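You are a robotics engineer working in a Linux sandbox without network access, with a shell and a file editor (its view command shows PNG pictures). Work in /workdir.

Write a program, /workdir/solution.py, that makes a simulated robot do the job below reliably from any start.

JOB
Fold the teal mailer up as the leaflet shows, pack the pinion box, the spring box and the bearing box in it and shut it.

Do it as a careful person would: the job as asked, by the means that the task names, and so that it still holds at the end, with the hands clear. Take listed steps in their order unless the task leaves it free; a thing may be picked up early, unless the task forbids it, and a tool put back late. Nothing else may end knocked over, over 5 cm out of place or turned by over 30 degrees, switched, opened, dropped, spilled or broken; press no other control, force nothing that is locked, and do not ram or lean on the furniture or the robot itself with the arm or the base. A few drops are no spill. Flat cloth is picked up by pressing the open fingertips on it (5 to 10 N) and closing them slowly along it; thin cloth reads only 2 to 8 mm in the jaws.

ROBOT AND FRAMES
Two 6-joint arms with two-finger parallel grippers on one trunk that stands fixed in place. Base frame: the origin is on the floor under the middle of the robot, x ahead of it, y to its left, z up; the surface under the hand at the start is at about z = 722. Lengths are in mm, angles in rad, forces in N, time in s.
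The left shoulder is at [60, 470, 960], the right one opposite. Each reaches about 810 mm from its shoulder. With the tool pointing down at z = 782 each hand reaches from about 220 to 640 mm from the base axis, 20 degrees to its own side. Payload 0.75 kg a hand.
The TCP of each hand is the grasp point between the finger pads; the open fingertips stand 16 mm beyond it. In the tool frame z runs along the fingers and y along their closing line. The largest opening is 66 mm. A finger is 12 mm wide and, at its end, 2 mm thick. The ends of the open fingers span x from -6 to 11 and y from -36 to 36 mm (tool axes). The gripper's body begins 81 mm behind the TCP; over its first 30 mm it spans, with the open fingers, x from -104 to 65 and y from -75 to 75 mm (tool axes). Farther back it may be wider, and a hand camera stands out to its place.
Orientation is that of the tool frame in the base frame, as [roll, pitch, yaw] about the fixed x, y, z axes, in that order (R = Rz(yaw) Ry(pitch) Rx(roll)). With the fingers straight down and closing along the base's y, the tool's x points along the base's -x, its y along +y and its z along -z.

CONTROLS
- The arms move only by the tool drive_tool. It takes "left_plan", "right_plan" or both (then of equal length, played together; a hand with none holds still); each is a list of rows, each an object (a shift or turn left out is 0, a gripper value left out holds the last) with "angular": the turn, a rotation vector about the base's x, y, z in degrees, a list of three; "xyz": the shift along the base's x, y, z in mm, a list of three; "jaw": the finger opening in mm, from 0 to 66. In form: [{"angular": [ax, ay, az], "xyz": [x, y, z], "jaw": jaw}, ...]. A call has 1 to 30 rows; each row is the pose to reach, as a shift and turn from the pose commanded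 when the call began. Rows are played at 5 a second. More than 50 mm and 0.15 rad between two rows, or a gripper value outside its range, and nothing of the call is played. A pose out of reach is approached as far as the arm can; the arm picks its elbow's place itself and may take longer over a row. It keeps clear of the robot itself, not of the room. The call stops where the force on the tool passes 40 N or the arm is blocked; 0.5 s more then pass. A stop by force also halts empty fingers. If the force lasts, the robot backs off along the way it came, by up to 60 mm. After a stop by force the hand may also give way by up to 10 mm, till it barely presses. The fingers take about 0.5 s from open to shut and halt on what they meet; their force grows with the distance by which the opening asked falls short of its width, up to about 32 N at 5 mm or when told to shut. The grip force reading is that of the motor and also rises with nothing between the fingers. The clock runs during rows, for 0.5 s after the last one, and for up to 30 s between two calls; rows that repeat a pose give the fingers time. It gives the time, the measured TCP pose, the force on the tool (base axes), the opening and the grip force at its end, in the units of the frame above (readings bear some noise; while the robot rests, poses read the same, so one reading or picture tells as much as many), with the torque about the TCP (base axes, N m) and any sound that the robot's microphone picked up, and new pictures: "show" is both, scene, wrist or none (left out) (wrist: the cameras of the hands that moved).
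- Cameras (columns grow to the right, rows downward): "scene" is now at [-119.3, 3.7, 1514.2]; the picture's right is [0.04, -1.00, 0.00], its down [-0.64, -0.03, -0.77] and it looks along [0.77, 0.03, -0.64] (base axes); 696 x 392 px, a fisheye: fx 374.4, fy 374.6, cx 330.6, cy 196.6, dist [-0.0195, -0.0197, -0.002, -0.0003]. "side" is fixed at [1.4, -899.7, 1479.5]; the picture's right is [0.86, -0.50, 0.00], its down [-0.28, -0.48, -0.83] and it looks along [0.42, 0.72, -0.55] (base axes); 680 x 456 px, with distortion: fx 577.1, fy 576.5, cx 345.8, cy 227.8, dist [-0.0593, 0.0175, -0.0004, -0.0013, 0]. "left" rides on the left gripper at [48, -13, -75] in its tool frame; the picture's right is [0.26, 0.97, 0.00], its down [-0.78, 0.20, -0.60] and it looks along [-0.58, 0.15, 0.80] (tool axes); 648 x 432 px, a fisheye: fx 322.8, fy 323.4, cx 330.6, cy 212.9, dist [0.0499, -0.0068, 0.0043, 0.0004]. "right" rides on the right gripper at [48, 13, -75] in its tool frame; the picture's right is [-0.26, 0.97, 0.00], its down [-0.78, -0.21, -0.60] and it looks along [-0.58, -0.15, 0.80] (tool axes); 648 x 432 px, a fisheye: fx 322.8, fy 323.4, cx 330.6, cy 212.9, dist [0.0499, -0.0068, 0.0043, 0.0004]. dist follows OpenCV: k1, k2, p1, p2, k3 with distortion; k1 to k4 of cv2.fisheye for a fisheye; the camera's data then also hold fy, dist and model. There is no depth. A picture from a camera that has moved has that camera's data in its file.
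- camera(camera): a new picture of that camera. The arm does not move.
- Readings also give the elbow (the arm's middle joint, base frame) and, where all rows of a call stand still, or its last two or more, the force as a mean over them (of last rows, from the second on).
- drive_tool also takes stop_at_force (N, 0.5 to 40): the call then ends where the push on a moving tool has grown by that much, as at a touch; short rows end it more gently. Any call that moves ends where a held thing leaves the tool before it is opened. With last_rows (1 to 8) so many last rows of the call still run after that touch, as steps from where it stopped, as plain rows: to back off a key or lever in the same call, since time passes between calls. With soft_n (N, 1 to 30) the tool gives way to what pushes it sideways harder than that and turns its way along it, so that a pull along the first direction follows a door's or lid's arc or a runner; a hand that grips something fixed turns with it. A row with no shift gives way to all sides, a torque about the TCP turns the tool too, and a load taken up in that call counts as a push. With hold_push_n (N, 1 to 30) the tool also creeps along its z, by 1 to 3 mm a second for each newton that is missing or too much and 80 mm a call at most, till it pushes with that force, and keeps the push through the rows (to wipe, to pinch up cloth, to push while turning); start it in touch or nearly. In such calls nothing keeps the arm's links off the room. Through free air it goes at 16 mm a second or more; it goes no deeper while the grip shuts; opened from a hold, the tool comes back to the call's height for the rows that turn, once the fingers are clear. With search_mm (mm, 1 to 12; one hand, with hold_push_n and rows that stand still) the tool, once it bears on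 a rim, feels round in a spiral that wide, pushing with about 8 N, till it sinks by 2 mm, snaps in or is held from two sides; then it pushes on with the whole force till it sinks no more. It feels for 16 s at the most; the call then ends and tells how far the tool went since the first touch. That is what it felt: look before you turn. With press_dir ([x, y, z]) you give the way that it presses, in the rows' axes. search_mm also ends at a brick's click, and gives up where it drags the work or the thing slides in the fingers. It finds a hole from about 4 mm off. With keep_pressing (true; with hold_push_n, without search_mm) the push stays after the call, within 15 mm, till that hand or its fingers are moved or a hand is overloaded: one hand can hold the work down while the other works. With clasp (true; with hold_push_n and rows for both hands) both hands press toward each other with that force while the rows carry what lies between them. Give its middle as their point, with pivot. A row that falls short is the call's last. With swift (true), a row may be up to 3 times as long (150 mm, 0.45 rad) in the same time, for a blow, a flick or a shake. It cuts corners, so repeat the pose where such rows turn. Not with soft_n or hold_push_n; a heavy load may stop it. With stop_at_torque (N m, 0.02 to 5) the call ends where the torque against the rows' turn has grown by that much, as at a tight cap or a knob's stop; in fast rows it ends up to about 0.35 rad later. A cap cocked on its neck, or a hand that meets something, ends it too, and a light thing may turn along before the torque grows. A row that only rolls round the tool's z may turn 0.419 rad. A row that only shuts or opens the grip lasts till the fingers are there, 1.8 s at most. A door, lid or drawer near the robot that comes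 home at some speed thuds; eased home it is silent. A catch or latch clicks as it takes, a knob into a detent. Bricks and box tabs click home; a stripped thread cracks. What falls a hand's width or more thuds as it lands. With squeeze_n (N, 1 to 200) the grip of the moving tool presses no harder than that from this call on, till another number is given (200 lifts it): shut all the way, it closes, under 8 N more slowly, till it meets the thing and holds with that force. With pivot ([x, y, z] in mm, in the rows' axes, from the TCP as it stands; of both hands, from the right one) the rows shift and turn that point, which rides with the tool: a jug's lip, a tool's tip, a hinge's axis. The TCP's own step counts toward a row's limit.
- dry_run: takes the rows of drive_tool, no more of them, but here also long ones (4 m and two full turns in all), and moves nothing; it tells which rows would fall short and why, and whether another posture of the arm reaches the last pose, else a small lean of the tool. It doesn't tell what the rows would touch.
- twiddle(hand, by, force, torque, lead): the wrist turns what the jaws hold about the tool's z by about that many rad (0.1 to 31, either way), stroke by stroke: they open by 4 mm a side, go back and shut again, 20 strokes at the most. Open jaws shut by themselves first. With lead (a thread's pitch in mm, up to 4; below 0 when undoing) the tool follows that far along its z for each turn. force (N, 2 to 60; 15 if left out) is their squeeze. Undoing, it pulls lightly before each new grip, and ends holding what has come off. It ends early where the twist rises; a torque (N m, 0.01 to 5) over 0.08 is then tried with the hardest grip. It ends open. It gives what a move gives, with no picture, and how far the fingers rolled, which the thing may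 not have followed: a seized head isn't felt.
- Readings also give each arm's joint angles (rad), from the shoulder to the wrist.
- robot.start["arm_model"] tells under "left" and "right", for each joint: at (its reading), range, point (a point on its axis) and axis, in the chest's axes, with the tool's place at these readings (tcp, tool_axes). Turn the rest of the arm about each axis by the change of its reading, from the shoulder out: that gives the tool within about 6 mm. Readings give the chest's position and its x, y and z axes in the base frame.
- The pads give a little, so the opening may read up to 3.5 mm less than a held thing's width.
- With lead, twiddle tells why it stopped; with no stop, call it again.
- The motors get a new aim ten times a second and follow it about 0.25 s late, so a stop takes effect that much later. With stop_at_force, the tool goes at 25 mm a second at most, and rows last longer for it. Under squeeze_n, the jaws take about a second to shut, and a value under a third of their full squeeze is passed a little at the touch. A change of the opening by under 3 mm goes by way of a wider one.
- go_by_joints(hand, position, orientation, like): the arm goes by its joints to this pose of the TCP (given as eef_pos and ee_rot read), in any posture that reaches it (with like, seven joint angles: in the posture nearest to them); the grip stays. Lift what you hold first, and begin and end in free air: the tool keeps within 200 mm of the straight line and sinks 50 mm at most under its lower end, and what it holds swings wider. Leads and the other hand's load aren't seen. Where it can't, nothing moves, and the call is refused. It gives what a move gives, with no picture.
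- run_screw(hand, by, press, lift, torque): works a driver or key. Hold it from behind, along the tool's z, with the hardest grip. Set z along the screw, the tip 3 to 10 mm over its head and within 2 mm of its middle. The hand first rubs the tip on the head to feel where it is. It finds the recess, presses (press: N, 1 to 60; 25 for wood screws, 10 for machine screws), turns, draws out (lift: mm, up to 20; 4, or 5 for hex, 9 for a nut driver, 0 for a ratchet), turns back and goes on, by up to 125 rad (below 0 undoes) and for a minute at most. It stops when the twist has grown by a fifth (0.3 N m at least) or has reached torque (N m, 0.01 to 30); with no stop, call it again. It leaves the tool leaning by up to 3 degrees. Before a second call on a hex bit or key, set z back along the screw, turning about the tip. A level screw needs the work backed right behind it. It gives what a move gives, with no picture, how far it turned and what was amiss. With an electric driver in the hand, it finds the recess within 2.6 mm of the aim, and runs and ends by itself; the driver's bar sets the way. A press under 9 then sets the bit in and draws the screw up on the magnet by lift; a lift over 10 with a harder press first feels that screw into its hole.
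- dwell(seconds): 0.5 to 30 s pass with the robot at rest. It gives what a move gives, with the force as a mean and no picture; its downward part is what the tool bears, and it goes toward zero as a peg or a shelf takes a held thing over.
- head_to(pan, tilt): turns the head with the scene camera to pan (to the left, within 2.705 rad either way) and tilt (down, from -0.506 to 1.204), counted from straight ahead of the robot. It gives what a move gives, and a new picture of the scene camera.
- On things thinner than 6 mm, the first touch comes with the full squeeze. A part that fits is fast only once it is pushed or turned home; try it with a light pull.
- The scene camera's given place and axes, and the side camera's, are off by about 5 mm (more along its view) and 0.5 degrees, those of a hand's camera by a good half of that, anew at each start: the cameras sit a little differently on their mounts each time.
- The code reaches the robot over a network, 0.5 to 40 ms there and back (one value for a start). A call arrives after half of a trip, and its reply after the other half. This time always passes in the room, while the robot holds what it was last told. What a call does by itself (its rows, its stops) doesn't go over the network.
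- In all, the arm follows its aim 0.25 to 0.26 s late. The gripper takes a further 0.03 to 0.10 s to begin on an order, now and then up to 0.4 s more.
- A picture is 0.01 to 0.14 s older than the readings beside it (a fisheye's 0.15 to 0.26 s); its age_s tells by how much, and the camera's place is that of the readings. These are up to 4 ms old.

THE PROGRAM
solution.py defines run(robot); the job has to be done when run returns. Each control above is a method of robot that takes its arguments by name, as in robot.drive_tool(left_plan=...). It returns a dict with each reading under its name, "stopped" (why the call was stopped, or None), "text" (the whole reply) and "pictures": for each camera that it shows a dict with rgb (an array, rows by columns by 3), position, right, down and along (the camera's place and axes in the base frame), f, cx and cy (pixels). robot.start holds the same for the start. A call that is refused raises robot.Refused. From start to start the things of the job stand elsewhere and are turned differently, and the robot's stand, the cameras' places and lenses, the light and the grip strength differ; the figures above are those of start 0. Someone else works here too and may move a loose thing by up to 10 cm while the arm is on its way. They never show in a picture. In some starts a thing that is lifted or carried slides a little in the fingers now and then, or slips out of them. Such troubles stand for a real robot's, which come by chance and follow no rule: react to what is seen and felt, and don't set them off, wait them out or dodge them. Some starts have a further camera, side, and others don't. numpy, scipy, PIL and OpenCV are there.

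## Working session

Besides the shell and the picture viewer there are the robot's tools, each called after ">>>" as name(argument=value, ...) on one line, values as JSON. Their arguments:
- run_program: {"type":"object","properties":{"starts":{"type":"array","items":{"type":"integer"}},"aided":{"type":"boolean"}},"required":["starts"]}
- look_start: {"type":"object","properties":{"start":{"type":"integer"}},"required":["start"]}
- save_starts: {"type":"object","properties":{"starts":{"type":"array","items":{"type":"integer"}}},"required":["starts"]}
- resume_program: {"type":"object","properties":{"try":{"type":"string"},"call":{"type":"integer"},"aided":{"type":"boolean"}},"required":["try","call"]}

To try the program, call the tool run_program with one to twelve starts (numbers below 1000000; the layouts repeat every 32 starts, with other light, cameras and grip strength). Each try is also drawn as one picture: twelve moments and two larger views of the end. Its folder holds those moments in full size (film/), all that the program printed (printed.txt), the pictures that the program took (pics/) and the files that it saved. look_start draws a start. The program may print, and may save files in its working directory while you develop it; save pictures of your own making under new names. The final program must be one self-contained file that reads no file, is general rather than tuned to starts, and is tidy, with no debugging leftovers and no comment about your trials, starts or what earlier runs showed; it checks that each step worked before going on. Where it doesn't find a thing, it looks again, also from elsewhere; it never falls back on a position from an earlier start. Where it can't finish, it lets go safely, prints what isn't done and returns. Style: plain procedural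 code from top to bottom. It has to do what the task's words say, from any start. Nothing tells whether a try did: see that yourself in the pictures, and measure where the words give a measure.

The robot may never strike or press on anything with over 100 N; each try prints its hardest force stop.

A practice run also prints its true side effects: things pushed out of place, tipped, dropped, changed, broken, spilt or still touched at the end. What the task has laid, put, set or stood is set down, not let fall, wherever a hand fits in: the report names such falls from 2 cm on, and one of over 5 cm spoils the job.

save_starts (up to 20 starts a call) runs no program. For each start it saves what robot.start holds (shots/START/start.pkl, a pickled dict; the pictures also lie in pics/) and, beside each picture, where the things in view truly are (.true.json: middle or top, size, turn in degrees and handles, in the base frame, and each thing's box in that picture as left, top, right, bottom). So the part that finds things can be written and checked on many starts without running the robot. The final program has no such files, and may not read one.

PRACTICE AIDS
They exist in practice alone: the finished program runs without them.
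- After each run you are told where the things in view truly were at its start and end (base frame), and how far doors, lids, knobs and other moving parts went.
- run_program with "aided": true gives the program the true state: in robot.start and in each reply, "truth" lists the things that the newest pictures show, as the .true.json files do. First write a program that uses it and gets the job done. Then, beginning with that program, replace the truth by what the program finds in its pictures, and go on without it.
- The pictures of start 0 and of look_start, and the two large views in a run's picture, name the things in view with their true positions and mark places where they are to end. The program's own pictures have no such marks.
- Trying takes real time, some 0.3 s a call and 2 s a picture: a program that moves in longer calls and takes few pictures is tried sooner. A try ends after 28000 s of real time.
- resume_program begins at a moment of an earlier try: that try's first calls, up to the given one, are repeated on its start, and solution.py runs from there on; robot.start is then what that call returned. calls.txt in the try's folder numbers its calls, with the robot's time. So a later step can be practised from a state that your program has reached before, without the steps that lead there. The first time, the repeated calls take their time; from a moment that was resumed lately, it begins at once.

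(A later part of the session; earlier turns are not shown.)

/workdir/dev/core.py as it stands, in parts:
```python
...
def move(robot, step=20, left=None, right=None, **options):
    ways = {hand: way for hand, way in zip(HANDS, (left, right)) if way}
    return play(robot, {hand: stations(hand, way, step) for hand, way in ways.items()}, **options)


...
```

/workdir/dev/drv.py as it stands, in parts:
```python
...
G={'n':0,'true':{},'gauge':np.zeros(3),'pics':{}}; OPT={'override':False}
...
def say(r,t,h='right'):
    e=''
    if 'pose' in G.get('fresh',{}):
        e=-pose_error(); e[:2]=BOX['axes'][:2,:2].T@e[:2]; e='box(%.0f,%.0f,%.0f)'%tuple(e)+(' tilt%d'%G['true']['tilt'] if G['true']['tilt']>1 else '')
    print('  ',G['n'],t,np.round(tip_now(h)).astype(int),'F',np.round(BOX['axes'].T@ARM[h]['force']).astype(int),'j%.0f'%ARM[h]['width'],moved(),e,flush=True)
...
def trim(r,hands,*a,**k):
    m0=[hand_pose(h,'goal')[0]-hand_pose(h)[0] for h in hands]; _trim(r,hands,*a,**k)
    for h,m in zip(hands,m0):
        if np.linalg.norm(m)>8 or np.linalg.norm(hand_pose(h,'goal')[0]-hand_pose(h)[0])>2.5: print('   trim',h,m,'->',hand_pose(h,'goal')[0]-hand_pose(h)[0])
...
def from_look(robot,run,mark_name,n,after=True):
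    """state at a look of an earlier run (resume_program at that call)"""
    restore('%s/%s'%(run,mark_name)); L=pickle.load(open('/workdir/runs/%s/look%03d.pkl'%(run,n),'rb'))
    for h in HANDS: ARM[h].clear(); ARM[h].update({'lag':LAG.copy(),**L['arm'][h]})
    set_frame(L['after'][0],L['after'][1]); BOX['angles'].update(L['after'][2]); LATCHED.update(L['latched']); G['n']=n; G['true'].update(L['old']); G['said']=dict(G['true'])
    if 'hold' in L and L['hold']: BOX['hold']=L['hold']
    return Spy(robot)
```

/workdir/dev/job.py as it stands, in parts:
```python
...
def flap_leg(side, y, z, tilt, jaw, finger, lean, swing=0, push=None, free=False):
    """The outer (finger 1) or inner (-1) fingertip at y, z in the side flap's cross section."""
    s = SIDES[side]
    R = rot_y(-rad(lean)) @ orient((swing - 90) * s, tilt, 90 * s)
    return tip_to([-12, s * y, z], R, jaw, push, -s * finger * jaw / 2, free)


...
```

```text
truly, at the end (base frame, mm): teal mailer middle [384.0, 104.0, 723.0], turned -90.0 degrees; pinion box middle [389.0, 103.0, 733.0], turned -180.0 degrees; spring box middle [391.0, 103.0, 749.0], turned -180.0 degrees; bearing box middle [394.0, 103.0, 765.0], turned 180.0 degrees; teal mailer left wall top middle [384.0, 184.0, 784.0], turned to 92.7 degrees (shut 90.0, open 0.0); teal mailer left front ear middle [353.0, 184.0, 754.0], turned to 89.4 degrees (shut 90.0, open 0.0); teal mailer left outer wall middle [384.0, 187.0, 754.0], turned to 89.5 degrees (shut 90.0, open 0.0); teal mailer left lid wing middle [386.0, 174.0, 760.0], turned to 92.9 degrees (shut 90.0, open 0.0); teal mailer left inner wall middle [384.0, 180.0, 755.0], turned to 86.6 degrees (shut 90.0, open 0.0); green club t-shirt middle [417.0, -344.0, 748.0], its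 own corners (two of the hem, then the upper outer ends) [[523.0, -395.0, 724.0], [429.0, -300.0, 724.0], [426.0, -331.0, 728.0], [461.0, -433.0, 723.0]], the middle of its top edge [351.0, -328.0, 726.0], 22% lying open; teal mailer lid middle [385.0, 104.0, 782.0], turned to 91.5 degrees (shut 90.0, open 0.0); order tray middle [433.0, -132.0, 728.0], turned -89.0 degrees; teal mailer tuck flap middle [335.0, 103.0, 753.0], turned to 87.9 degrees (shut 90.0, open 0.0); teal mailer front wall middle [330.0, 103.0, 754.0], turned to 85.3 degrees (shut 90.0, open 0.0); teal mailer back wall middle [435.0, 104.0, 754.0], turned to 90.8 degrees (shut 90.0, open 0.0); orange club t-shirt middle [413.0, 512.0, 747.0], its own corners (two of the hem, then the upper outer ends) [[307.0, 565.0, 724.0], [401.0, 470.0, 724.0], [404.0, 500.0, 728.0], [369.0, 602.0, 723.0]], the middle of its top edge [479.0, 498.0, 726.0], 22% lying open
truly, parts that move: teal mailer left back ear turns from 90 (shut) to 0 (open) degrees: 0 at the start, -60.5 to 147.9 on the way, 89.4 at the end; teal mailer back wall turns from 90 (shut) to 0 (open) degrees: -0 at the start, -0.2 to 157.4 on the way, 90.8 at the end; teal mailer left lid wing turns from 90 (shut) to 0 (open) degrees: 0 at the start, -9 to 172 on the way, 92.9 at the end; teal mailer left outer wall turns from 90 (shut) to 0 (open) degrees: -0 at the start, -0.2 to 90.7 on the way, 89.5 at the end; teal mailer left wall top turns from 90 (shut) to 0 (open) degrees: -0 at the start, -0.2 to 98.8 on the way, 92.7 at the end; teal mailer lid turns from 90 (shut) to 0 (open) degrees: -0 at the start, -20.1 to 92.2 on the way, 91.5 at the end; teal mailer left inner wall turns from 90 (shut) to 0 (open) degrees: -0 at the start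, -0 to 102.2 on the way, 86.6 at the end; teal mailer left front ear turns from 90 (shut) to 0 (open) degrees: -0 at the start, -72.2 to 146.8 on the way, 89.4 at the end
MARK m15 call 531 t=979
real 1652 s, cpu 44 s

start 10: the program ran to its end; ended at 1095 s after 620 calls; force stops 0; side effects: none; picture: runs/070_start10/film.png
truly, at the start (base frame, mm): teal mailer middle [315.0, 117.0, 723.0], turned -113.0 degrees; pinion box middle [337.0, -171.0, 734.0], turned -94.0 degrees; teal mailer inside top [319.0, 116.0, 725.0], turned -113.0 degrees; spring box middle [417.0, -177.0, 734.0], turned -94.0 degrees; bearing box middle [495.0, -182.0, 734.0], turned -94.0 degrees; teal mailer back wall middle [391.0, 85.0, 723.0], turned to -0.0 degrees (shut 90.0, open 0.0); teal mailer right back ear middle [349.0, -9.0, 723.0], turned to 0.0 degrees (shut 90.0, open 0.0); teal mailer right outer wall middle [270.0, 13.0, 723.0], turned to -0.0 degrees (shut 90.0, open 0.0); teal mailer lid middle [465.0, 54.0, 723.0], turned to -0.0 degrees (shut 90.0, open 0.0); teal mailer front wall middle [240.0, 149.0, 723.0], turned to 0.0 degrees (shut 90.0, open 0.0); teal mailer right wall top middle [257.0, -19.0, 723.0], turned to -0.0 degrees (shut 90.0, open 0.0); teal mailer left back ear middle [429.0, 180.0, 723.0], turned to 0.0 degrees (shut 90.0, open 0.0); teal mailer right lid wing middle [428.0, -33.0, 723.0], turned to 0.0 degrees (shut 90.0, open 0.0); teal mailer left outer wall middle [360.0, 222.0, 723.0], turned to -0.0 degrees (shut 90.0, open 0.0); teal mailer right front ear middle [201.0, 55.0, 723.0], turned to -0.0 degrees (shut 90.0, open 0.0); teal mailer right inner wall middle [244.0, -49.0, 723.0], turned to -0.0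 degrees (shut 90.0, open 0.0)
truly, at the end (base frame, mm): teal mailer middle [374.0, 99.0, 723.0], turned -81.0 degrees; pinion box middle [374.0, 101.0, 733.0], turned -171.0 degrees; teal mailer inside top [378.0, 99.0, 725.0], turned -81.0 degrees; spring box middle [380.0, 98.0, 749.0], turned -171.0 degrees; bearing box middle [376.0, 101.0, 765.0], turned -171.0 degrees; teal mailer left wall top middle [361.0, 178.0, 784.0], turned to 92.9 degrees (shut 90.0, open 0.0); teal mailer left outer wall middle [361.0, 181.0, 754.0], turned to 89.6 degrees (shut 90.0, open 0.0); teal mailer left lid wing middle [364.0, 168.0, 760.0], turned to 94.7 degrees (shut 90.0, open 0.0); teal mailer left inner wall middle [362.0, 174.0, 754.0], turned to 86.4 degrees (shut 90.0, open 0.0); green club t-shirt middle [367.0, -394.0, 748.0], its own corners (two of the hem, then the upper outer ends) [[473.0, -445.0, 724.0], [379.0, -350.0, 724.0], [376.0, -381.0, 728.0], [411.0, -483.0, 723.0]], the middle of its top edge [301.0, -378.0, 726.0], 22% lying open; order tray middle [417.0, -177.0, 728.0], turned -94.0 degrees; teal mailer lid middle [375.0, 99.0, 782.0], turned to 91.4 degrees (shut 90.0, open 0.0); orange club t-shirt middle [364.0, 457.0, 745.0], its own corners (two of the hem, then the upper outer ends) [[256.0, 515.0, 724.0], [350.0, 420.0, 724.0], [355.0, 448.0, 726.0], [319.0, 552.0, 723.0]], the middle of its top edge [430.0, 447.0, 726.0], 22% lying open; teal mailer back wall middle [424.0, 107.0, 754.0], turned to 91.2 degrees (shut 90.0, open 0.0); teal mailer tuck flap middle [326.0, 91.0, 753.0], turned to 88.2 degrees (shut 90.0, open 0.0); teal mailer front wall middle [323.0, 90.0, 754.0], turned to 89.1 degrees (shut 90.0, open 0.0)
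truly, parts that move: teal mailer back wall turns from 90 (shut) to 0 (open) degrees: -0 at the start, -0.1 to 157.7 on the way, 91.2 at the end; teal mailer right back ear turns from 90 (shut) to 0 (open) degrees: 0 at the start, -66.9 to 151.3 on the way, 89.5 at the end; teal mailer right outer wall turns from 90 (shut) to 0 (open) degrees: -0 at the start, -0.2 to 90.4 on the way, 89.6 at the end; teal mailer lid turns from 90 (shut) to 0 (open) degrees: -0 at the start, -19.2 to 91.5 on the way, 91.4 at the end; teal mailer front wall turns from 90 (shut) to 0 (open) degrees: 0 at the start, 0 to 160.7 on the way, 89.1 at the end; teal mailer right wall top turns from 90 (shut) to 0 (open) degrees: -0 at the start, -0 to 98.8 on the way, 94.6 at the end; teal mailer left back ear turns from 90 (shut) to 0 (open) degrees: 0 at the start, -61.8 to 150.2 on the way, 89.5 at the end; teal mailer right lid wing turns from 90 (shut) to 0 (open) degrees: 0 at the start, -23.5 to 160.8 on the way, 95.8 at the end
MARK m15 call 620 t=1095
real 1857 s, cpu 47 s

start 11: the program ran to its end; ended at 967 s after 528 calls; force stops 0; side effects: none; picture: runs/070_start11/film.png
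truly, at the start (base frame, mm): teal mailer middle [336.0, 133.0, 723.0], turned -67.0 degrees; pinion box middle [357.0, -136.0, 734.0], turned -90.0 degrees; teal mailer inside top [340.0, 134.0, 725.0], turned -67.0 degrees; spring box middle [437.0, -136.0, 734.0], turned -90.0 degrees; bearing box middle [515.0, -136.0, 734.0], turned -90.0 degrees; teal mailer back wall middle [412.0, 165.0, 723.0], turned to -0.0 degrees (shut 90.0, open 0.0); teal mailer left back ear middle [371.0, 259.0, 723.0], turned to 0.0 degrees (shut 90.0, open 0.0); teal mailer lid middle [486.0, 196.0, 723.0], turned to -0.0 degrees (shut 90.0, open 0.0); teal mailer left outer wall middle [292.0, 238.0, 723.0], turned to -0.0 degrees (shut 90.0, open 0.0); teal mailer left lid wing middle [450.0, 283.0, 723.0], turned to 0.0 degrees (shut 90.0, open 0.0); teal mailer right back ear middle [450.0, 70.0, 723.0], turned to 0.0 degrees (shut 90.0, open 0.0); teal mailer left wall top middle [279.0, 269.0, 723.0], turned to -0.0 degrees (shut 90.0, open 0.0); teal mailer front wall middle [261.0, 101.0, 723.0], turned to 0.0 degrees (shut 90.0, open 0.0); teal mailer right outer wall middle [380.0, 28.0, 723.0], turned to -0.0 degrees (shut 90.0, open 0.0); teal mailer right lid wing middle [523.0, 109.0, 723.0], turned to 0.0 degrees (shut 90.0, open 0.0); teal mailer left front ear middle [222.0, 196.0, 723.0], turned to -0.0 degrees (shut 90.0, open 0.0)
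truly, at the end (base frame, mm): teal mailer middle [393.0, 95.0, 723.0], turned -91.0 degrees; pinion box middle [395.0, 99.0, 733.0], turned 179.0 degrees; spring box middle [394.0, 101.0, 749.0], turned 178.0 degrees; teal mailer left wall top middle [394.0, 176.0, 784.0], turned to 93.1 degrees (shut 90.0, open 0.0); green club t-shirt middle [367.0, -344.0, 748.0], its own corners (two of the hem, then the upper outer ends) [[473.0, -395.0, 724.0], [379.0, -300.0, 724.0], [376.0, -331.0, 728.0], [411.0, -433.0, 723.0]], the middle of its top edge [301.0, -328.0, 726.0], 22% lying open; teal mailer left outer wall middle [394.0, 179.0, 754.0], turned to 89.5 degrees (shut 90.0, open 0.0); teal mailer left lid wing middle [396.0, 165.0, 760.0], turned to 95.3 degrees (shut 90.0, open 0.0); teal mailer left inner wall middle [394.0, 172.0, 754.0], turned to 86.2 degrees (shut 90.0, open 0.0); teal mailer lid middle [394.0, 95.0, 782.0], turned to 92.0 degrees (shut 90.0, open 0.0); order tray middle [437.0, -136.0, 728.0], turned -90.0 degrees; teal mailer front wall middle [340.0, 96.0, 754.0], turned to 88.0 degrees (shut 90.0, open 0.0); teal mailer tuck flap middle [345.0, 96.0, 753.0], turned to 87.4 degrees (shut 90.0, open 0.0); teal mailer back wall middle [444.0, 95.0, 754.0], turned to 90.5 degrees (shut 90.0, open 0.0); orange club t-shirt middle [364.0, 509.0, 746.0], its own corners (two of the hem, then the upper outer ends) [[257.0, 565.0, 724.0], [351.0, 470.0, 724.0], [355.0, 499.0, 727.0], [319.0, 602.0, 723.0]], the middle of its top edge [430.0, 497.0, 726.0], 22% lying open; teal mailer right wall top middle [392.0, 15.0, 784.0], turned to 94.7 degrees (shut 90.0, open 0.0); teal mailer right lid wing middle [394.0, 26.0, 760.0], turned to 95.8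 degrees (shut 90.0, open 0.0)
truly, parts that move: teal mailer back wall turns from 90 (shut) to 0 (open) degrees: -0 at the start, -0.1 to 157.2 on the way, 90.5 at the end; teal mailer left back ear turns from 90 (shut) to 0 (open) degrees: 0 at the start, -61 to 150 on the way, 89.4 at the end; teal mailer lid turns from 90 (shut) to 0 (open) degrees: -0 at the start, -20.5 to 92.4 on the way, 92 at the end; teal mailer left outer wall turns from 90 (shut) to 0 (open) degrees: -0 at the start, -0.2 to 91.2 on the way, 89.5 at the end; teal mailer left lid wing turns from 90 (shut) to 0 (open) degrees: 0 at the start, -9.3 to 161.3 on the way, 95.3 at the end; teal mailer right back ear turns from 90 (shut) to 0 (open) degrees: 0 at the start, -65.5 to 146.8 on the way, 89.6 at the end; teal mailer left wall top turns from 90 (shut) to 0 (open) degrees: -0 at the start, -0.6 to 99 on the way, 93.1 at the end; teal mailer front wall turns from 90 (shut) to 0 (open) degrees: 0 at the start, 0 to 158.7 on the way, 88 at the end
MARK m15 call 528 t=967
real 1635 s, cpu 42 s
```

```bash
cd /workdir; sed -n '/== 11/,/== 12/p' runs/070_start11/log.txt | cut -c1-200; echo; cut -c1-190 runs/070_start20/log.txt | sed -n '1,/== 3/p'
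```

```text
== 11 packing the boxes
  365 spotted pinion box 0.48 [ 350.8 -134.4  -90. ] ([357.0, -136.0, 734.0], -90.0, 0)
   369 picked [-216    9    7] F [-4  5  4] j43  box(1,-2,-1)
   377 set [ 3 -1  8] F [-15  10   5] j43  box(1,-2,-1)
  381 spotted pinion box 0.79 [359.7  84.6 -88.8] ([366.0, 82.0, 733.0], -90.0, 0)
  386 look sl (361,80,90) s0.73 err [-1.6 -1.6  0.8]  | 
  391 spotted spring box 0.43 [ 431.  -132.8  -88.8] ([437.0, -136.0, 734.0], -90.0, 0)
   393 picked [-213  -70    8] F [-5  7  4] j38  box(2,-2,-1)
   398 set [ 3  1 23] F [-3  2  3] j38  box(2,-2,-1)
  402 spotted spring box 0.83 [358.7  83.9 -90. ] ([365.0, 81.0, 749.0], -91.0, 0)
  407 look sl (361,81,90) s0.73 err [-1.6 -1.4  0.9]  | 
  412 spotted bearing box 0.54 [ 509. -132.  -90.] ([515.0, -136.0, 734.0], -90.0, 0)
   416 picked [-211 -150    9] F [-4  7  3] j35  box(1,-2,-1)
   421 set [ 3  2 38] F [-7  5  4] j35  box(1,-2,-1)
  425 spotted bearing box 0.91 [356.7  81.7 -90. ] ([363.0, 80.0, 765.0], -90.0, 0)
  430 look sl (361,81,90) s0.72 err [-1.7 -1.4  0.9]  | 
MARK m11 call 430 t=755
== 12 turning it back

== 0 finding the blank and the boxes
  calibrated 13 [2620  333] [343.6 229.4 722. ] -27.0 gauge [-9.4  7.4  1. ]
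    left [-0.5 -0.   0.4 -2.8  3.1 -2. ] [ 1.   1.4 -1.7 -0.4 -0.   0. ]
    right [ 0.7 -0.2 -0.1  1.4 -1.1 -0. ] [-0.1 -2.4 -0.9 -0.1 -0.  -0. ]
MARK m0 call 50 t=82
== 1 laying the blank out
  54 look sl (344,230,-27) s0.97 err [-0.   0.2 -0. ]  | 
   60 clamped [76 99  0] F [-6  1 20] j58  box(0,-0,0)
   61 rolled [77 93 19] F [-4  3 18] j45 LBE=19 box(0,-2,1)
  66 look sl (344,226,-26) s0.96 err [ 1.1  0.2 -0.5] LBE=16/19 | 
  70 look sl (344,226,-27) s0.94 err [ 1.2  0.7 -0.7]  | 
   76 ear held [ 82 103   5] F [ 1 -1  3] j53  box(0,-1,-0)
   77 carried [ 82 104  10] F [ 6 -6 -6] j53  box(-1,2,0)
  82 look slr (331,172,20) s0.92 err [ 2.1  0.9 -0.6]  | 
MARK m1 call 82 t=115
== 2 the back wall
  86 look sl (330,171,20) s0.96 err [ 1.   0.  -0.8]  | 
   90 clamped [ 29 179   1] F [-3  5 20] j61  box(-1,0,1)
   91 rolled [ 30 173  18] F [-1  2 16] j55  box(-1,0,1)
  96 look sl (331,169,20) s0.96 err [ 1.5 -0.  -0.7] LI=5/2 | 
  100 look sl (332,169,20) s0.96 err [ 1.9  0.  -0.6]  | 
   106 clamped [ 30 179   1] F [-3  5 19] j62  box(-2,1,1)
   107 rolled [ 31 174  18] F [-2  5 20] j60 LT=6 LI=30 box(0,-0,1)
  112 look sl (334,167,21) s0.95 err [ 1.   1.1 -0.2] LI=11/10 | LT=0 LI=10
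  116 look sr (334,169,21) s0.94 err [ 1.8  2.3 -0.2]  | 
  122 look sl (335,168,21) s0.90 err [ 2.   0.5 -0.1]  | 
   125 ear held [ 82 102   5] F [-1  2  3] j53  box(-2,0,0)
   126 lifted [ 66 102  28] F [ 0 -3  2] j53 back=49 LBE=15 box(-3,1,1)
   128 ear flat [ 62 116   6] F [-3  2  5] j0 back=16 LBE=-1 box(-3,1,0)
  133 look sl (335,167,22) s0.91 err [ 3.8 -0.3  0.5] back=15/nan LBE=9/9 | LBE=9
   135 up [  0  42 110] F [3 0 5] j0 lid=8 box(-0,-1,-3)
   137 crease 10 140 [24 25 38] F [4 1 5] j0 back=138 lid=1 LBE=-8 RBE=-7 box(0,0,-3)
   138 crease 16 140 [22 26 35] F [4 0 8] j0 back=142 LBE=-16 RBE=-14 RW=-7 box(-1,1,-3)
   139 crease 21 140 [21 27 34] F [ 9 -3  9] j0 LBE=-20 RBE=-18 box(-1,1,-2)
   140 crease 25 140 [20 28 32] F [ 8 -2 10] j0 back=146 lid=-3 LBE=-26 RBE=-25 RW=-13 box(-1,1,-2)
   141 crease 28 142 [19 29 30] F [10 -4 12] j0 RBE=-28 box(-2,1,-2)
   142 crease 30 146 [18 30 27] F [11 -4 17] j0 back=151 lid=-9 LBE=-43 RBE=-43 RW=-19 box(-2,1,-2)
   143 crease 30 151 [16 31 24] F [12 -7 17] j0 back=155 lid=-15 LBE=-57 RBE=-57 box(-2,1,-2)
   144 crease 32 154 [15 31 22] F [12 -6 20] j0 lid=-20 LBE=-63 RBE=-66 RW=-23 box(-2,1,-2)
   145 crease 32 155 [15 31 21] F [10 -3 26] j0 back=158 box(-2,1,-2)
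  153 look slr (334,170,21) s0.86 err [2.4 2.6 0.4] back=91/93 LBE=-35/-32 RBE=-33/nan RW=-7/-9 | back=93 lid=-5 LBE=-32 RBE=-35 RW=-9
MARK m2 call 153 t=217
== 3 moving the mailer up
```

View /workdir/runs/070_start20/film.png

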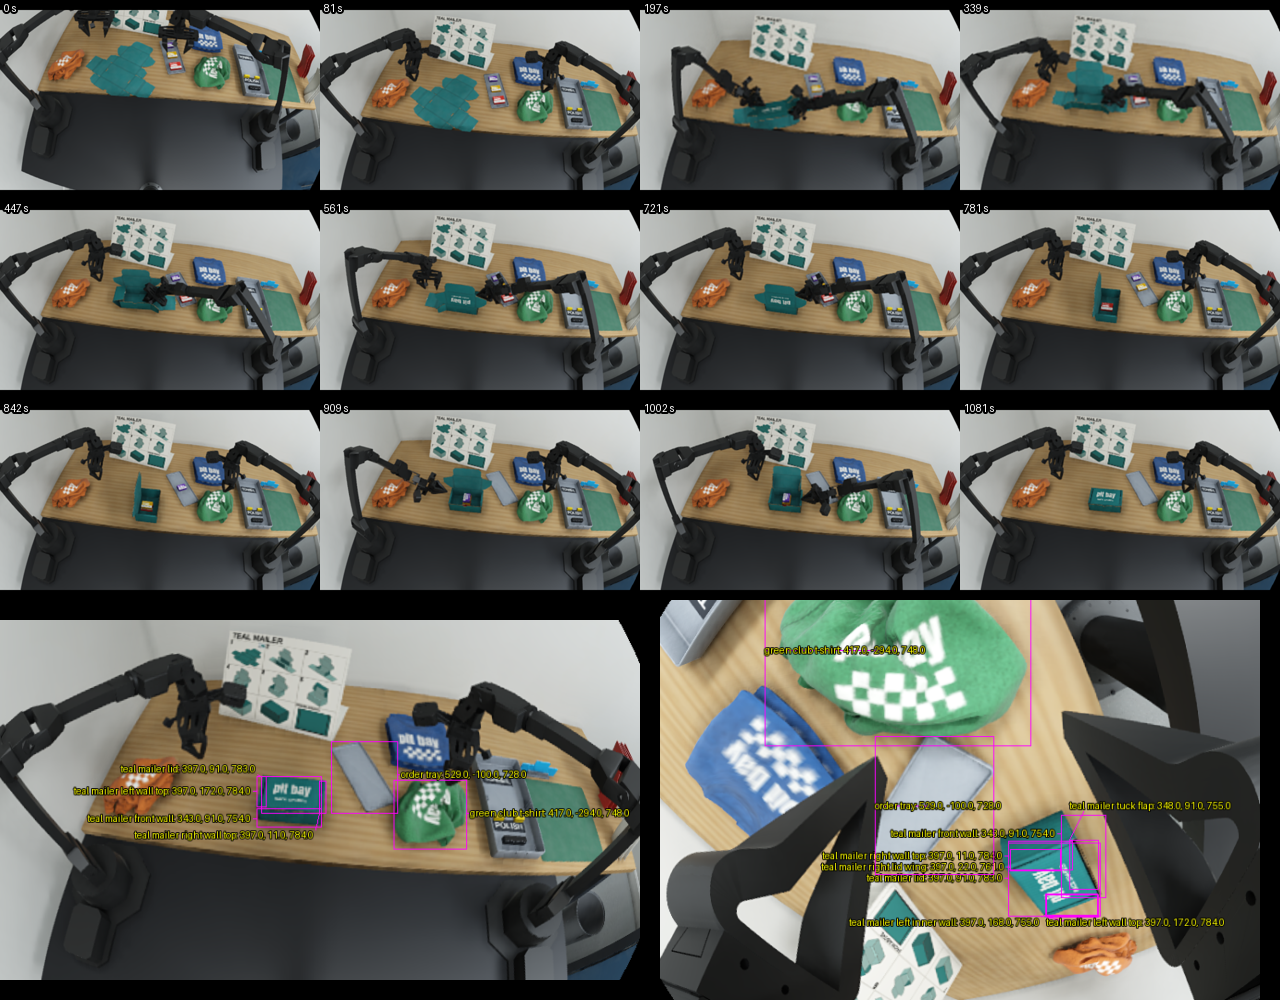

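```bash
cd /workdir; cut -c1-190 runs/070_start20/log.txt | sed -n '/== 3/,/== 12/p' | grep -v crease; ls runs/070_start20 | grep -v look | head -40
```

```text
== 3 moving the mailer up
  157 look sl (334,167,21) s0.87 err [ 2.3 -0.8  0.2]  | 
   159 tuck held [ 53  36 193] F [-3  8 -1] j2  box(-2,2,1)
  166 look slr (390,195,1) s0.92 err [2.  2.  0.2]  | 
MARK m3 call 166 t=234
== 4 the front wall
  170 look sl (389,195,1) s0.96 err [1.5 1.1 0.1]  | 
   176 clamped [-82  31   2] F [-6  3 18] j62  box(-3,-1,-0)
   177 rolled [-76  32  19] F [-5  3 13] j51 front=9 back=86 box(-4,-1,-0)
  182 look sl (390,195,1) s0.96 err [ 2.2  1.3 -0.2] front=8/9 | 
  186 look sr (389,194,1) s0.94 err [ 1.6  1.  -0.2]  | 
  192 look sl (390,195,1) s0.97 err [ 2.8  1.8 -0.2]  | 
   195 up [-32 -21  56] F [ 3 -5 -3] j49 front=86 box(-2,-2,0)
  204 look sl (393,195,0) s0.94 err [3.5 1.7 0. ] front=87/88 LFE=-24/-28 RFE=-27/-28 | front=88 LFE=-28 RFE=-28
MARK m4 call 205 t=282
== 5 the left ears
  209 look sr (391,195,0) s0.94 err [1.4 1.9 0. ]  | 
   217 ear over [31 56 22] F [-7  3  6] j0 LBE=146 box(-1,-2,-0)
  224 look sl (391,197,0) s0.90 err [ 1.7  2.3 -0. ] back=80/82 LBE=85/88 | back=82 LBE=88
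   227 ear over [-28  55  23] F [ 7  1 -7] j0 front=77 LFE=143 box(-2,-2,0)
  233 look sl (391,197,0) s0.90 err [1.6 2.7 0. ] front=77/77 LFE=85/nan | 
MARK m5 call 233 t=370
== 6 the left wall
   237 scooped [-12 166  62] F [ 6  3 -7] j66 LFE=86 LO=12 LT=6 LI=17 box(-2,-3,-0)
   239 curled [-13  10  82] F [-7  2  4] j66 LFE=92 LO=90 LT=48 LI=58 box(-2,-3,-0)
  246 look sl (392,197,0) s0.85 err [2.6 2.8 0.2] LO=45/nan | LFE=86 LI=26
   248 front squared [-54  19  45] F [-10   7   5] j0 front=93 LO=45 box(-3,-3,-0)
   250 back squared [ 27  20 200] F [10 -7  1] j0 front=88 back=93 lid=9 box(-3,-3,-0)
  255 look sl (392,197,0) s0.83 err [2.4 2.7 0.3] front=86/88 back=92/93 | lid=2
   257 upright [ -3 125  77] F [-10  25  13] j63 LT=24 box(6,-44,2)
   258 die [-7 73 57] F [-8 11 11] j59 LFE=93 LO=51 LT=60 LI=59 box(5,-46,3)
   NOTE 259 stopped in row 5 (left hand): the force on the tool passed its limit at 40 N (the readings are from after the stop); the commanded pose is now the measured one
Trying again: stopped in row 5 (left hand): the force on the tool passed its limit at 40 N (the readings are from after the stop); the commanded pose is now the measured one
  267 look sl (399,185,2) s0.30 err [ 0.3 35.1 -1.4] LO=92/nan LI=24/46 | lid=5 LFE=86 LT=66 LI=46
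  272 look sl (401,152,3) s0.72 err [ 2.6  1.4 -0.3] LO=52/nan LI=24/46 | 
  277 look sr (397,139,3) s0.84 err [2.  1.8 0.3]  | lid=1 LI=29 RW=-6
   282 front squared [-55  21  43] F [-7  8  3] j0 front=91 LO=45 box(-2,-2,-0)
   284 back squared [ 27  23 197] F [ 10 -10   0] j0 front=88 lid=10 tuck=6 LW=-13 box(-2,-2,-0)
  289 look sl (398,140,3) s0.85 err [2.9 2.8 0.4] front=86/88 back=91/92 | lid=2 tuck=1
   292 upright [-10  97  78] F [-5  6  3] j66 LW=-1 LO=78 LT=44 LI=33 box(-3,-2,-0)
   293 die [-12  70  53] F [-5  7  3] j60 LFE=89 LO=90 LT=62 LI=44 box(-3,-2,-0)
   294 down [-10  70  17] F [-3  6  5] j31 LT=98 LI=58 box(-3,-2,-0)
   NOTE 295 stopped in row 3 (left hand): the held thing left the tool; the commanded pose is now the measured one
   297 pinched [-14  79  17] F [ 7 -8 -2] j8 LT=70 LI=110 box(-3,-3,1)
   298 dragged [-12  79   9] F [-5  6 13] j9 LT=79 LI=101 box(-3,-3,1)
   300 pinched [-14  79  16] F [ 5 -8 -4] j8  box(-3,-3,1)
   301 dragged [-12  79   9] F [-6  6 12] j9  box(-3,-3,1)
   NOTE 302 heard: click
   303 pinched [-14  79  16] F [ 3 -6 -2] j8  box(-3,-3,1)
   304 dragged [-12  79   9] F [-6  6 14] j9  box(-3,-3,1)
   309 seated [-13  78  65] F [ 1  0 16] j0 LT=87 LI=92 box(-3,-3,1)
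  315 look sl (399,140,4) s0.92 err [ 4.   2.5 -0.4] LO=88/nan | LT=90 LI=89
MARK m6 call 317 t=519
== 7 turning the mailer round
  321 look sl (398,142,3) s0.91 err [ 3.1  4.3 -0.7]  | 
   323 wall held [-14  81  34] F [-3  1  5] j8  box(-3,-1,-0)
   325 turned [-10  80  38] F [ 14 -14   2] j8  box(6,2,0)
  331 look slr (382,115,177) s0.87 err [4.2 2.3 0. ]  | 
MARK m7 call 331 t=548
== 8 the right ears
  335 look sr (381,113,177) s0.86 err [ 3.8  0.9 -0.2]  | 
  343 look sl (380,114,177) s0.96 err [ 1.9  1.1 -0.1]  | LT=94 LI=85
   346 clamped [ -22 -180    0] F [ 6 -3 21] j62  box(2,1,0)
   347 rolled [ -23 -174   19] F [ 3 -4 21] j61 RT=6 RI=29 box(2,1,0)
  352 look sl (379,114,177) s0.96 err [ 1.7  1.5 -0.1] RI=10/9 | RT=0 RI=9
   358 ear over [ 30 -55  20] F [-11   1  -8] j0 RBE=151 box(2,2,0)
  363 look sl (379,115,178) s0.89 err [ 3.2  2.4 -0.2] back=91/91 RBE=88/90 | RBE=90
   368 ear over [-30 -54  21] F [ 9 -5  4] j0 RFE=153 box(3,2,0)
  375 look sl (379,116,178) s0.88 err [ 2.5  2.1 -0.2] front=86/87 RFE=89/92 | RFE=92
MARK m8 call 375 t=659
== 9 the right wall
   378 scooped [ -14 -166   61] F [ 2 -1 -7] j64 RO=12 RT=6 RI=16 box(2,2,0)
   380 curled [-17 -10  83] F [-2  0  5] j66 RO=90 RT=73 RI=29 box(2,2,0)
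  386 look sl (379,116,178) s0.85 err [2.8 2.2 0.1] RO=47/nan | RT=35 RI=13
   388 upright [-13 -95  81] F [ 9 -7  2] j66 RO=87 RT=44 box(4,2,-0)
   389 die [-15 -67  56] F [10 -7  3] j60 RO=90 RT=75 RI=23 box(4,2,-0)
   390 down [-16 -69  21] F [ 7 -7  6] j31 RT=98 RI=54 box(4,2,-0)
   392 pinched [-17 -80  21] F [-10   7  -1] j8 RT=68 RI=112 box(3,2,-0)
   393 dragged [-17 -79  20] F [10 -8 23] j8 RT=75 RI=105 box(3,2,-0)
   395 pinched [-12 -80  16] F [-10   7  -1] j8  box(3,2,-0)
   396 dragged [-13 -80  10] F [ 9 -7 12] j9 RT=79 RI=101 box(3,2,-0)
   NOTE 397 heard: click
   398 pinched [-12 -80  16] F [-10   8   0] j8  box(3,2,-0)
   399 dragged [-13 -80  10] F [ 9 -7 12] j9  box(3,2,-0)
   407 seated [-11 -78  64] F [-2  1 14] j0 RT=92 RI=87 box(3,2,-0)
  413 look sl (379,116,178) s0.87 err [ 3.1  1.5 -0. ] RO=89/nan | 
MARK m9 call 415 t=728
== 10 turning it toward the tray
  419 look sl (377,117,178) s0.73 err [ 1.7  3.6 -0.1]  | RFE=89
   421 wall held [-13 -80  36] F [-4  3  6] j8  box(2,3,0)
   422 turned [-13 -80  38] F [16 14  2] j8  box(-2,6,0)
  428 look slr (360,84,90) s0.74 err [3.6 1.2 0.5]  | 
MARK m10 call 428 t=749
== 11 packing the boxes
  433 spotted pinion box 0.59 [ 446.6 -126.6  -64. ] ([450.0, -134.0, 734.0], -65.0, 0)
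   437 picked [-209  -89    7] F [-6  8  3] j43  box(-1,4,-0)
   441 set [4 0 7] F [-15   9   4] j43  box(-1,4,-0)
  445 spotted pinion box 0.79 [358.2  88.4 -90. ] ([367.0, 82.0, 733.0], -91.0, 0)
  450 look sl (360,84,90) s0.75 err [3.4 1.5 0.5]  | 
  455 spotted spring box 0.59 [518.2 -91.8 -62.8] ([523.0, -100.0, 734.0], -64.0, 0)
   462 picked [-176 -161    9] F [-6 10  4] j38  box(-2,3,-0)
   470 set [ 3 -1 26] F [ 3 -2  2] j38  box(-2,3,-0)
  474 spotted spring box 0.89 [359.2  88.5 -90. ] ([368.0, 82.0, 749.0], -92.0, 0)
  479 look sl (360,84,90) s0.76 err [3.5 1.7 0.5]  | 
  484 spotted bearing box 0.81 [590.2 -56.  -64. ] ([593.0, -67.0, 734.0], -64.0, 0)
   489 picked [-136 -231   10] F [-8  9  6] j49  box(-2,3,-1)
  500 spotted bearing box 0.59 [517.6 -92.4 -62.8] ([522.0, -101.0, 734.0], -64.0, 0)
   504 picked [-173 -162    7] F [ 1 -1  1] j35  box(-2,3,-1)
   507 set [ 4 -1 40] F [-1  0  3] j35  box(-2,3,-1)
  511 spotted bearing box 0.94 [358.5  88.5 -90. ] ([367.0, 82.0, 765.0], -91.0, 0)
  516 look sl (360,84,90) s0.75 err [3.4 1.7 0.5]  | 
MARK m11 call 516 t=872
== 12 turning it back
calib.pkl
calls.txt
film
film.png
log.txt
m0.pkl
m1.pkl
m10.pkl
m11.pkl
m12.pkl
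m13.pkl
m14.pkl
m15.pkl
m2.pkl
m3.pkl
m4.pkl
m5.pkl
m6.pkl
m7.pkl
m8.pkl
m9.pkl
pics
printed.txt
solution.py
texts.txt
```

```bash
cd /workdir; for d in runs/070_start*/ runs/065_start*/; do echo $d; grep -E "curled|upright|LO=.*/|RO=.*/| die " $d/log.txt | grep -v "O=8[0-9]/\|O=9[0-9]/" | sed 's/look sl.*err//' | cut -c1-110 | head -4; done; ls runs/070_start20/pics | tr '\n' ' ' | cut -c1-3000
```

```text
runs/070_start1/
   244 curled [-14   9  80] F [-7  3  5] j65 LFE=90 LO=90 LT=63 LI=44 box(-1,-0,-0)
  251  [1.2 0.7 0.3] LO=47/nan | LFE=86 LI=19
   262 upright [-9 95 79] F [-7  5  2] j66 LBE=89 LW=-1 LO=87 LT=37 box(-1,-1,-0)
   263 die [-10  69  54] F [-4  6  4] j60 LFE=90 LO=90 LT=67 LI=36 box(-1,-1,-0)
runs/070_start10/
   271 curled [-14  12  83] F [-8  4  5] j66 LO=91 LT=68 LI=36 box(-0,-1,-0)
  278  [-0.4  0.1  0.4] LO=45/nan | LI=16
   290 upright [-10  97  82] F [-6  7  3] j66 LW=-1 LO=86 LT=40 box(0,-0,-0)
   291 die [-8 71 56] F [-5  7  4] j60 LO=90 LT=70 LI=32 box(0,-0,-0)
runs/070_start11/
   219 curled [-14  11  80] F [-7  3  4] j66 LFE=96 LBE=97 LO=91 LT=67 LI=38 box(1,0,-0)
  226  [-1.7 -0.6  0.5] LO=47/nan | LFE=90 LBE=89 LI=16
   238 upright [-11  98  80] F [-6  6  2] j66 LW=-2 LO=87 LT=40 box(2,1,-1)
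   239 die [-11  70  55] F [-5  6  5] j59 LO=90 LT=70 LI=30 box(2,1,-1)
runs/070_start13/
   232 curled [-14  11  82] F [-7  3  4] j66 LFE=94 LO=91 LT=68 LI=37 box(-0,-2,-1)
  239  [0.5 1.1 0.7] LO=47/nan | LFE=87 LI=16
   250 upright [-11  97  78] F [-5  7  3] j66 LW=-1 LO=89 LT=40 box(0,-0,-1)
   251 die [-11  68  54] F [-6  6  4] j60 LFE=90 LT=73 LI=30 box(0,-0,-1)
runs/070_start2/
   264 curled [-15  11  80] F [-8  4  5] j66 LFE=90 LO=90 LT=68 LI=39 box(-1,-2,-0)
  271  [0.6 1.6 0.3] LO=47/nan | LFE=87 LI=16
   284 upright [-12  97  78] F [-7  7  1] j66 LW=-1 LO=88 LT=40 box(-1,-1,-0)
   285 die [-11  70  54] F [-6  5  3] j60 LT=70 LI=32 box(-1,-1,-0)
runs/070_start20/
   239 curled [-13  10  82] F [-7  2  4] j66 LFE=92 LO=90 LT=48 LI=58 box(-2,-3,-0)
  246  [2.6 2.8 0.2] LO=45/nan | LFE=86 LI=26
   257 upright [ -3 125  77] F [-10  25  13] j63 LT=24 box(6,-44,2)
   258 die [-7 73 57] F [-8 11 11] j59 LFE=93 LO=51 LT=60 LI=59 box(5,-46,3)
runs/070_start4/
   238 curled [-14  13  80] F [-7  5  4] j66 LBE=93 LO=91 LT=63 LI=45 box(0,1,0)
  245  [-1.1 -1.6 -0.1] LO=45/nan | LBE=88 LI=19
   258 upright [-8 94 79] F [-6  8  2] j66 LW=-1 LO=90 LT=37 box(1,2,0)
   259 die [-11  67  53] F [-5  8  4] j60 LT=66 LI=37 box(1,2,0)
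runs/070_start5/
   233 curled [-11  11  81] F [-6  3  4] j66 LFE=90 LBE=90 LO=90 LT=63 LI=46 box(0,-1,0)
  240  [ 0.5  1.  -0. ] LO=46/nan | LFE=86 LBE=85 LI=20
   253 upright [-10  97  81] F [-5  6  3] j66 LBE=89 LW=-2 LO=85 LT=37 box(-1,-1,0)
   254 die [-10  68  57] F [-4  6  3] j60 LFE=90 LO=90 LT=62 LI=37 box(-1,-1,0)
runs/070_start6/
   274 curled [-16  10  84] F [-8  2  5] j66 LFE=94 LO=91 LT=67 LI=34 box(2,1,-0)
  281  [-2.5 -1.8  0.3] LO=47/nan | LFE=90 LI=14
   293 upright [-9 97 79] F [-9  5  2] j66 back=80 LW=8 LO=83 LT=45 LI=19 box(4,-2,-2)
   294 die [-10  70  54] F [-5  6  5] j60 LBE=94 LO=90 LT=76 LI=27 box(4,-2,-2)
runs/070_start8/
   225 curled [-13  11  82] F [-6  2  5] j66 LFE=92 LO=91 LT=61 LI=45 box(1,-1,0)
  232  [-1.8  0.6  0.1] LO=46/nan | LFE=88 LI=19
   243 upright [-10  97  78] F [-6  6  4] j66 LW=-1 LO=89 LT=35 LI=22 box(2,-1,-0)
   244 die [-10  70  54] F [-4  6  4] j60 LT=66 LI=37 box(2,-1,-0)
runs/065_start13/
   229 curled [-15   9  82] F [-6  2  4] j66 LO=91 LT=61 LI=43 box(-0,-1,-1)
  236  [ 0.1 -0.1  0.9] LO=46/nan | LI=20
   247 upright [-10  96  79] F [-5  6  3] j66 LW=-2 LO=89 LT=35 LI=23 box(-0,-0,-1)
   248 die [-10  68  54] F [-5  5  4] j60 LT=65 LI=38 box(-0,-0,-1)
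runs/065_start14/
   223 curled [-13  11  81] F [-8  5  4] j66 LO=91 LT=64 LI=42 box(1,-1,-0)
  230  [-1.2 -0.2  0.3] LO=45/nan | LI=20
   242 upright [-10  96  81] F [-6  7  2] j66 LW=-1 LO=87 LT=37 box(1,0,-0)
   243 die [-10  70  56] F [-5  8  4] j60 LO=90 LT=65 LI=36 box(1,0,-0)
runs/065_start20/
  184  [-48.3 -64.8  69. ] back=2/55 lid=4/84 LFE=105/0 LBE=-45/24 LW=-47/-1 LO=105/0 LT=92/1 LI=47/14 RW=66/-
  188  [-48.2 -64.7  69.1] back=2/55 lid=4/84 LFE=105/0 LBE=-45/24 LW=-47/-1 LO=105/0 LT=92/1 LI=47/14 RW=65/-
  193  [-32.8 -63.1  67.2] front=56/nan back=-9/55 lid=1/84 tuck=100/-3 LFE=55/0 LBE=0/24 LW=1/-1 LO=105/0 LT=
runs/065_start21/
   238 curled [-14  10  82] F [-7  3  5] j65 LO=90 LT=61 LI=43 box(1,-0,0)
  245  [-1.4  0.1  0.2] LO=46/nan | LI=19
   261 upright [-10  98  78] F [-6  6  3] j66 back=83 LW=5 LO=80 LT=43 LI=26 box(5,-5,-0)
   262 die [-10  71  53] F [-5  6  5] j60 LBE=90 LO=90 LT=72 LI=35 box(5,-5,-0)
runs/065_start24/
   242 curled [-16   9  80] F [-7  0  5] j66 LFE=96 LO=92 LT=65 LI=39 box(-0,-1,1)
  249  [ 0.3  0.2 -0.7] LO=47/nan | LFE=91 LI=18
   262 upright [-9 97 80] F [-7  4  3] j66 LW=-1 LO=87 LT=38 box(1,-0,1)
   263 die [-9 70 56] F [-5  5  4] j60 LO=90 LT=66 LI=33 box(1,-0,1)
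runs/065_start29/
   230 curled [-14  10  80] F [-6  2  4] j66 LFE=95 LBE=96 LO=91 LT=66 LI=41 box(0,-1,0)
  237  [0.5 1.4 0. ] LO=47/nan | LFE=88 LBE=87 LI=19
   249 upright [-10  96  79] F [-6  6  3] j66 LW=-1 LO=86 LT=39 box(-0,-1,-0)
   250 die [-10  69  54] F [-5  6  4] j59 LO=90 LT=67 LI=34 box(-0,-1,-0)
runs/065_start3/
   231 curled [-16  11  81] F [-8  4  4] j66 LFE=90 LO=90 LT=62 LI=44 box(1,-1,0)
  238  [-1.1 -0.3 -0.1] LFE=81/87 LBE=84/89 LO=45/nan | LFE=87 LI=20
   249 upright [-11  96  78] F [-6  6  2] j66 LW=-1 LO=89 LT=36 LI=23 box(1,1,0)
   250 die [-10  69  54] F [-5  7  3] j60 LFE=90 LT=65 LI=40 box(1,1,0)
runs/065_start31/
   235 curled [-13   9  82] F [-7  3  5] j65 LO=90 LT=62 LI=43 box(0,-1,-1)
  242  [-0.8  0.8  1.2] LO=46/nan | LI=20
   258 upright [-7 97 81] F [-5  6  3] j66 LW=-2 LO=86 LT=36 box(-0,-0,-1)
   259 die [-7 69 57] F [-4  6  4] j60 LO=90 LT=63 LI=37 box(-0,-0,-1)
000_left.json 000_left.png 000_right.json 000_right.png 000_scene.json 000_scene.png 000_side.json 000_side.png 002_scene.json 002_scene.png 004_scene.json 004_scene.png 007_left.json 007_left.png 011_left.json 011_left.png 015_left.json 015_left.png 019_left.json 019_left.png 023_left.json 023_left.png 027_left.json 027_left.png 031_left.json 031_left.png 036_right.json 036_right.png 040_right.json 040_right.png 044_right.json 044_right.png 048_right.json 048_right.png 052_right.json 052_right.png 055_scene.json 055_scene.png 057_scene.json 057_scene.png 059_scene.json 059_scene.png 061_scene.json 061_scene.png 064_scene.json 064_scene.png 065_left.json 065_left.png 078_scene.json 078_scene.png 079_left.json 079_left.png 082_scene.json 082_scene.png 083_left.json 083_left.png 094_scene.json 094_scene.png 095_left.json 095_left.png 096_right.json 096_right.png 099_scene.json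 099_scene.png 100_left.json 100_left.png 110_scene.json 110_scene.png 111_left.json 111_left.png 114_scene.json 114_scene.png 115_left.json 115_left.png 127_scene.json 127_scene.png 128_left.json 128_left.png 131_scene.json 131_scene.png 132_right.json 132_right.png 137_scene.json 137_scene.png 138_left.json 138_left.png 148_scene.json 148_scene.png 149_left.json 149_left.png 150_side.json 150_side.png 170_scene.json 170_scene.png 171_left.json 171_left.png 172_right.json 172_right.png 173_side.json 173_side.png 176_scene.json 176_scene.png 177_left.json 177_left.png 184_scene.json 184_scene.png 185_left.json 185_left.png 186_right.json 186_right.png 189_scene.json 189_scene.png 190_left.json 190_left.png 201_scene.json 201_scene.png 202_left.json 202_left.png 205_scene.json 205_scene.png 206_right.json 206_right.png 211_scene.json 211_scene.png 212_left.json 212_left.png 224_scene.json 224_scene.png 225_left.json 225_left.png 229_scene.json 229_scene.png 230_right.json 230_right.png 247_scene.json 247_scene.png 248_left.json 248_left.png 256_scene.json 256_scene.png 257_left.json 257_left.png 258_side.json 258_side.png 270_scene.json 270_scene.png 271_left.json 271_left.png 272_side.json 272_side.png 280_scene.json 280_scene.png 281_left.json 281_left.png 291_scene.json 291_scene.png 292_left.json 292_left.png 293_side.json 293_side.png 296_scene.json 296_scene.png 297_left.json 297_left.png 298_side.json 298_side.png 302_scene.json 302_scene.png 303_right.json 303_right.png 314_scene.json 314_scene.png 315_left.json 315_left.png 340_scene.json 340_scene.png 341_left.json 341_left.png 342_side.json 342_side.png 347_scene.json 347_scene.png 348_left.json 348_left.png 356_scene.json 356_scene.png 357_left.json 357_left.png 358_right.json 358_right.png 361_scene.json 361_scene.png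 362_right.json 362_right.png 369_scene.json 369_scene.png 370_left.json 370_left.png 378_scene.json 378_scene.png 379_left.json 379_left.png 390_scene.json 390_scene.png 391_left.json 391_left.png 403_scene.json 403_scene.png 404_left.json 404_left.png 413_scene.json 413_scene.png 414_left.json 414_le
```

```bash
cd /workdir; cat > solution.py <<'E'
import sys; sys.path.insert(0,'/workdir/dev')
import drv
from drv import *
def run(robot):
    r=drv.from_look(robot,'070_start20','m5',255)
    side='left'
    def leg(y, z, jaw=66, finger=-1, tilt=10, push=None, free=False):
        return flap_leg(side, y, z, tilt, jaw, finger, LEAN, np.interp(y + 30 * (finger < 0), [110, 200], [0, 25]), push, free)
    move(r, step=40, left=[leg(175, 160, 50, tilt=8, free=True), leg(165, 86, 50, tilt=8)])
    trim(r, ["left"], 2)
    for l in (leg(150, 85, 50, tilt=8),leg(135, 84, 50, tilt=8),leg(125, 84.7, 55, tilt=8),leg(115, 85.3, 61, tilt=8), leg(105, 86, tilt=8), leg(92,87)):
        move(r,step=15,left=[l]); r.camera(camera='side'); r.camera(camera='left'); r.camera(camera='right'); say(r,'x','left'); print({k:round(v) for k,v in G['true'].items() if k.startswith('left') or k in('back','front')})
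E
```

```text
(no output)
```

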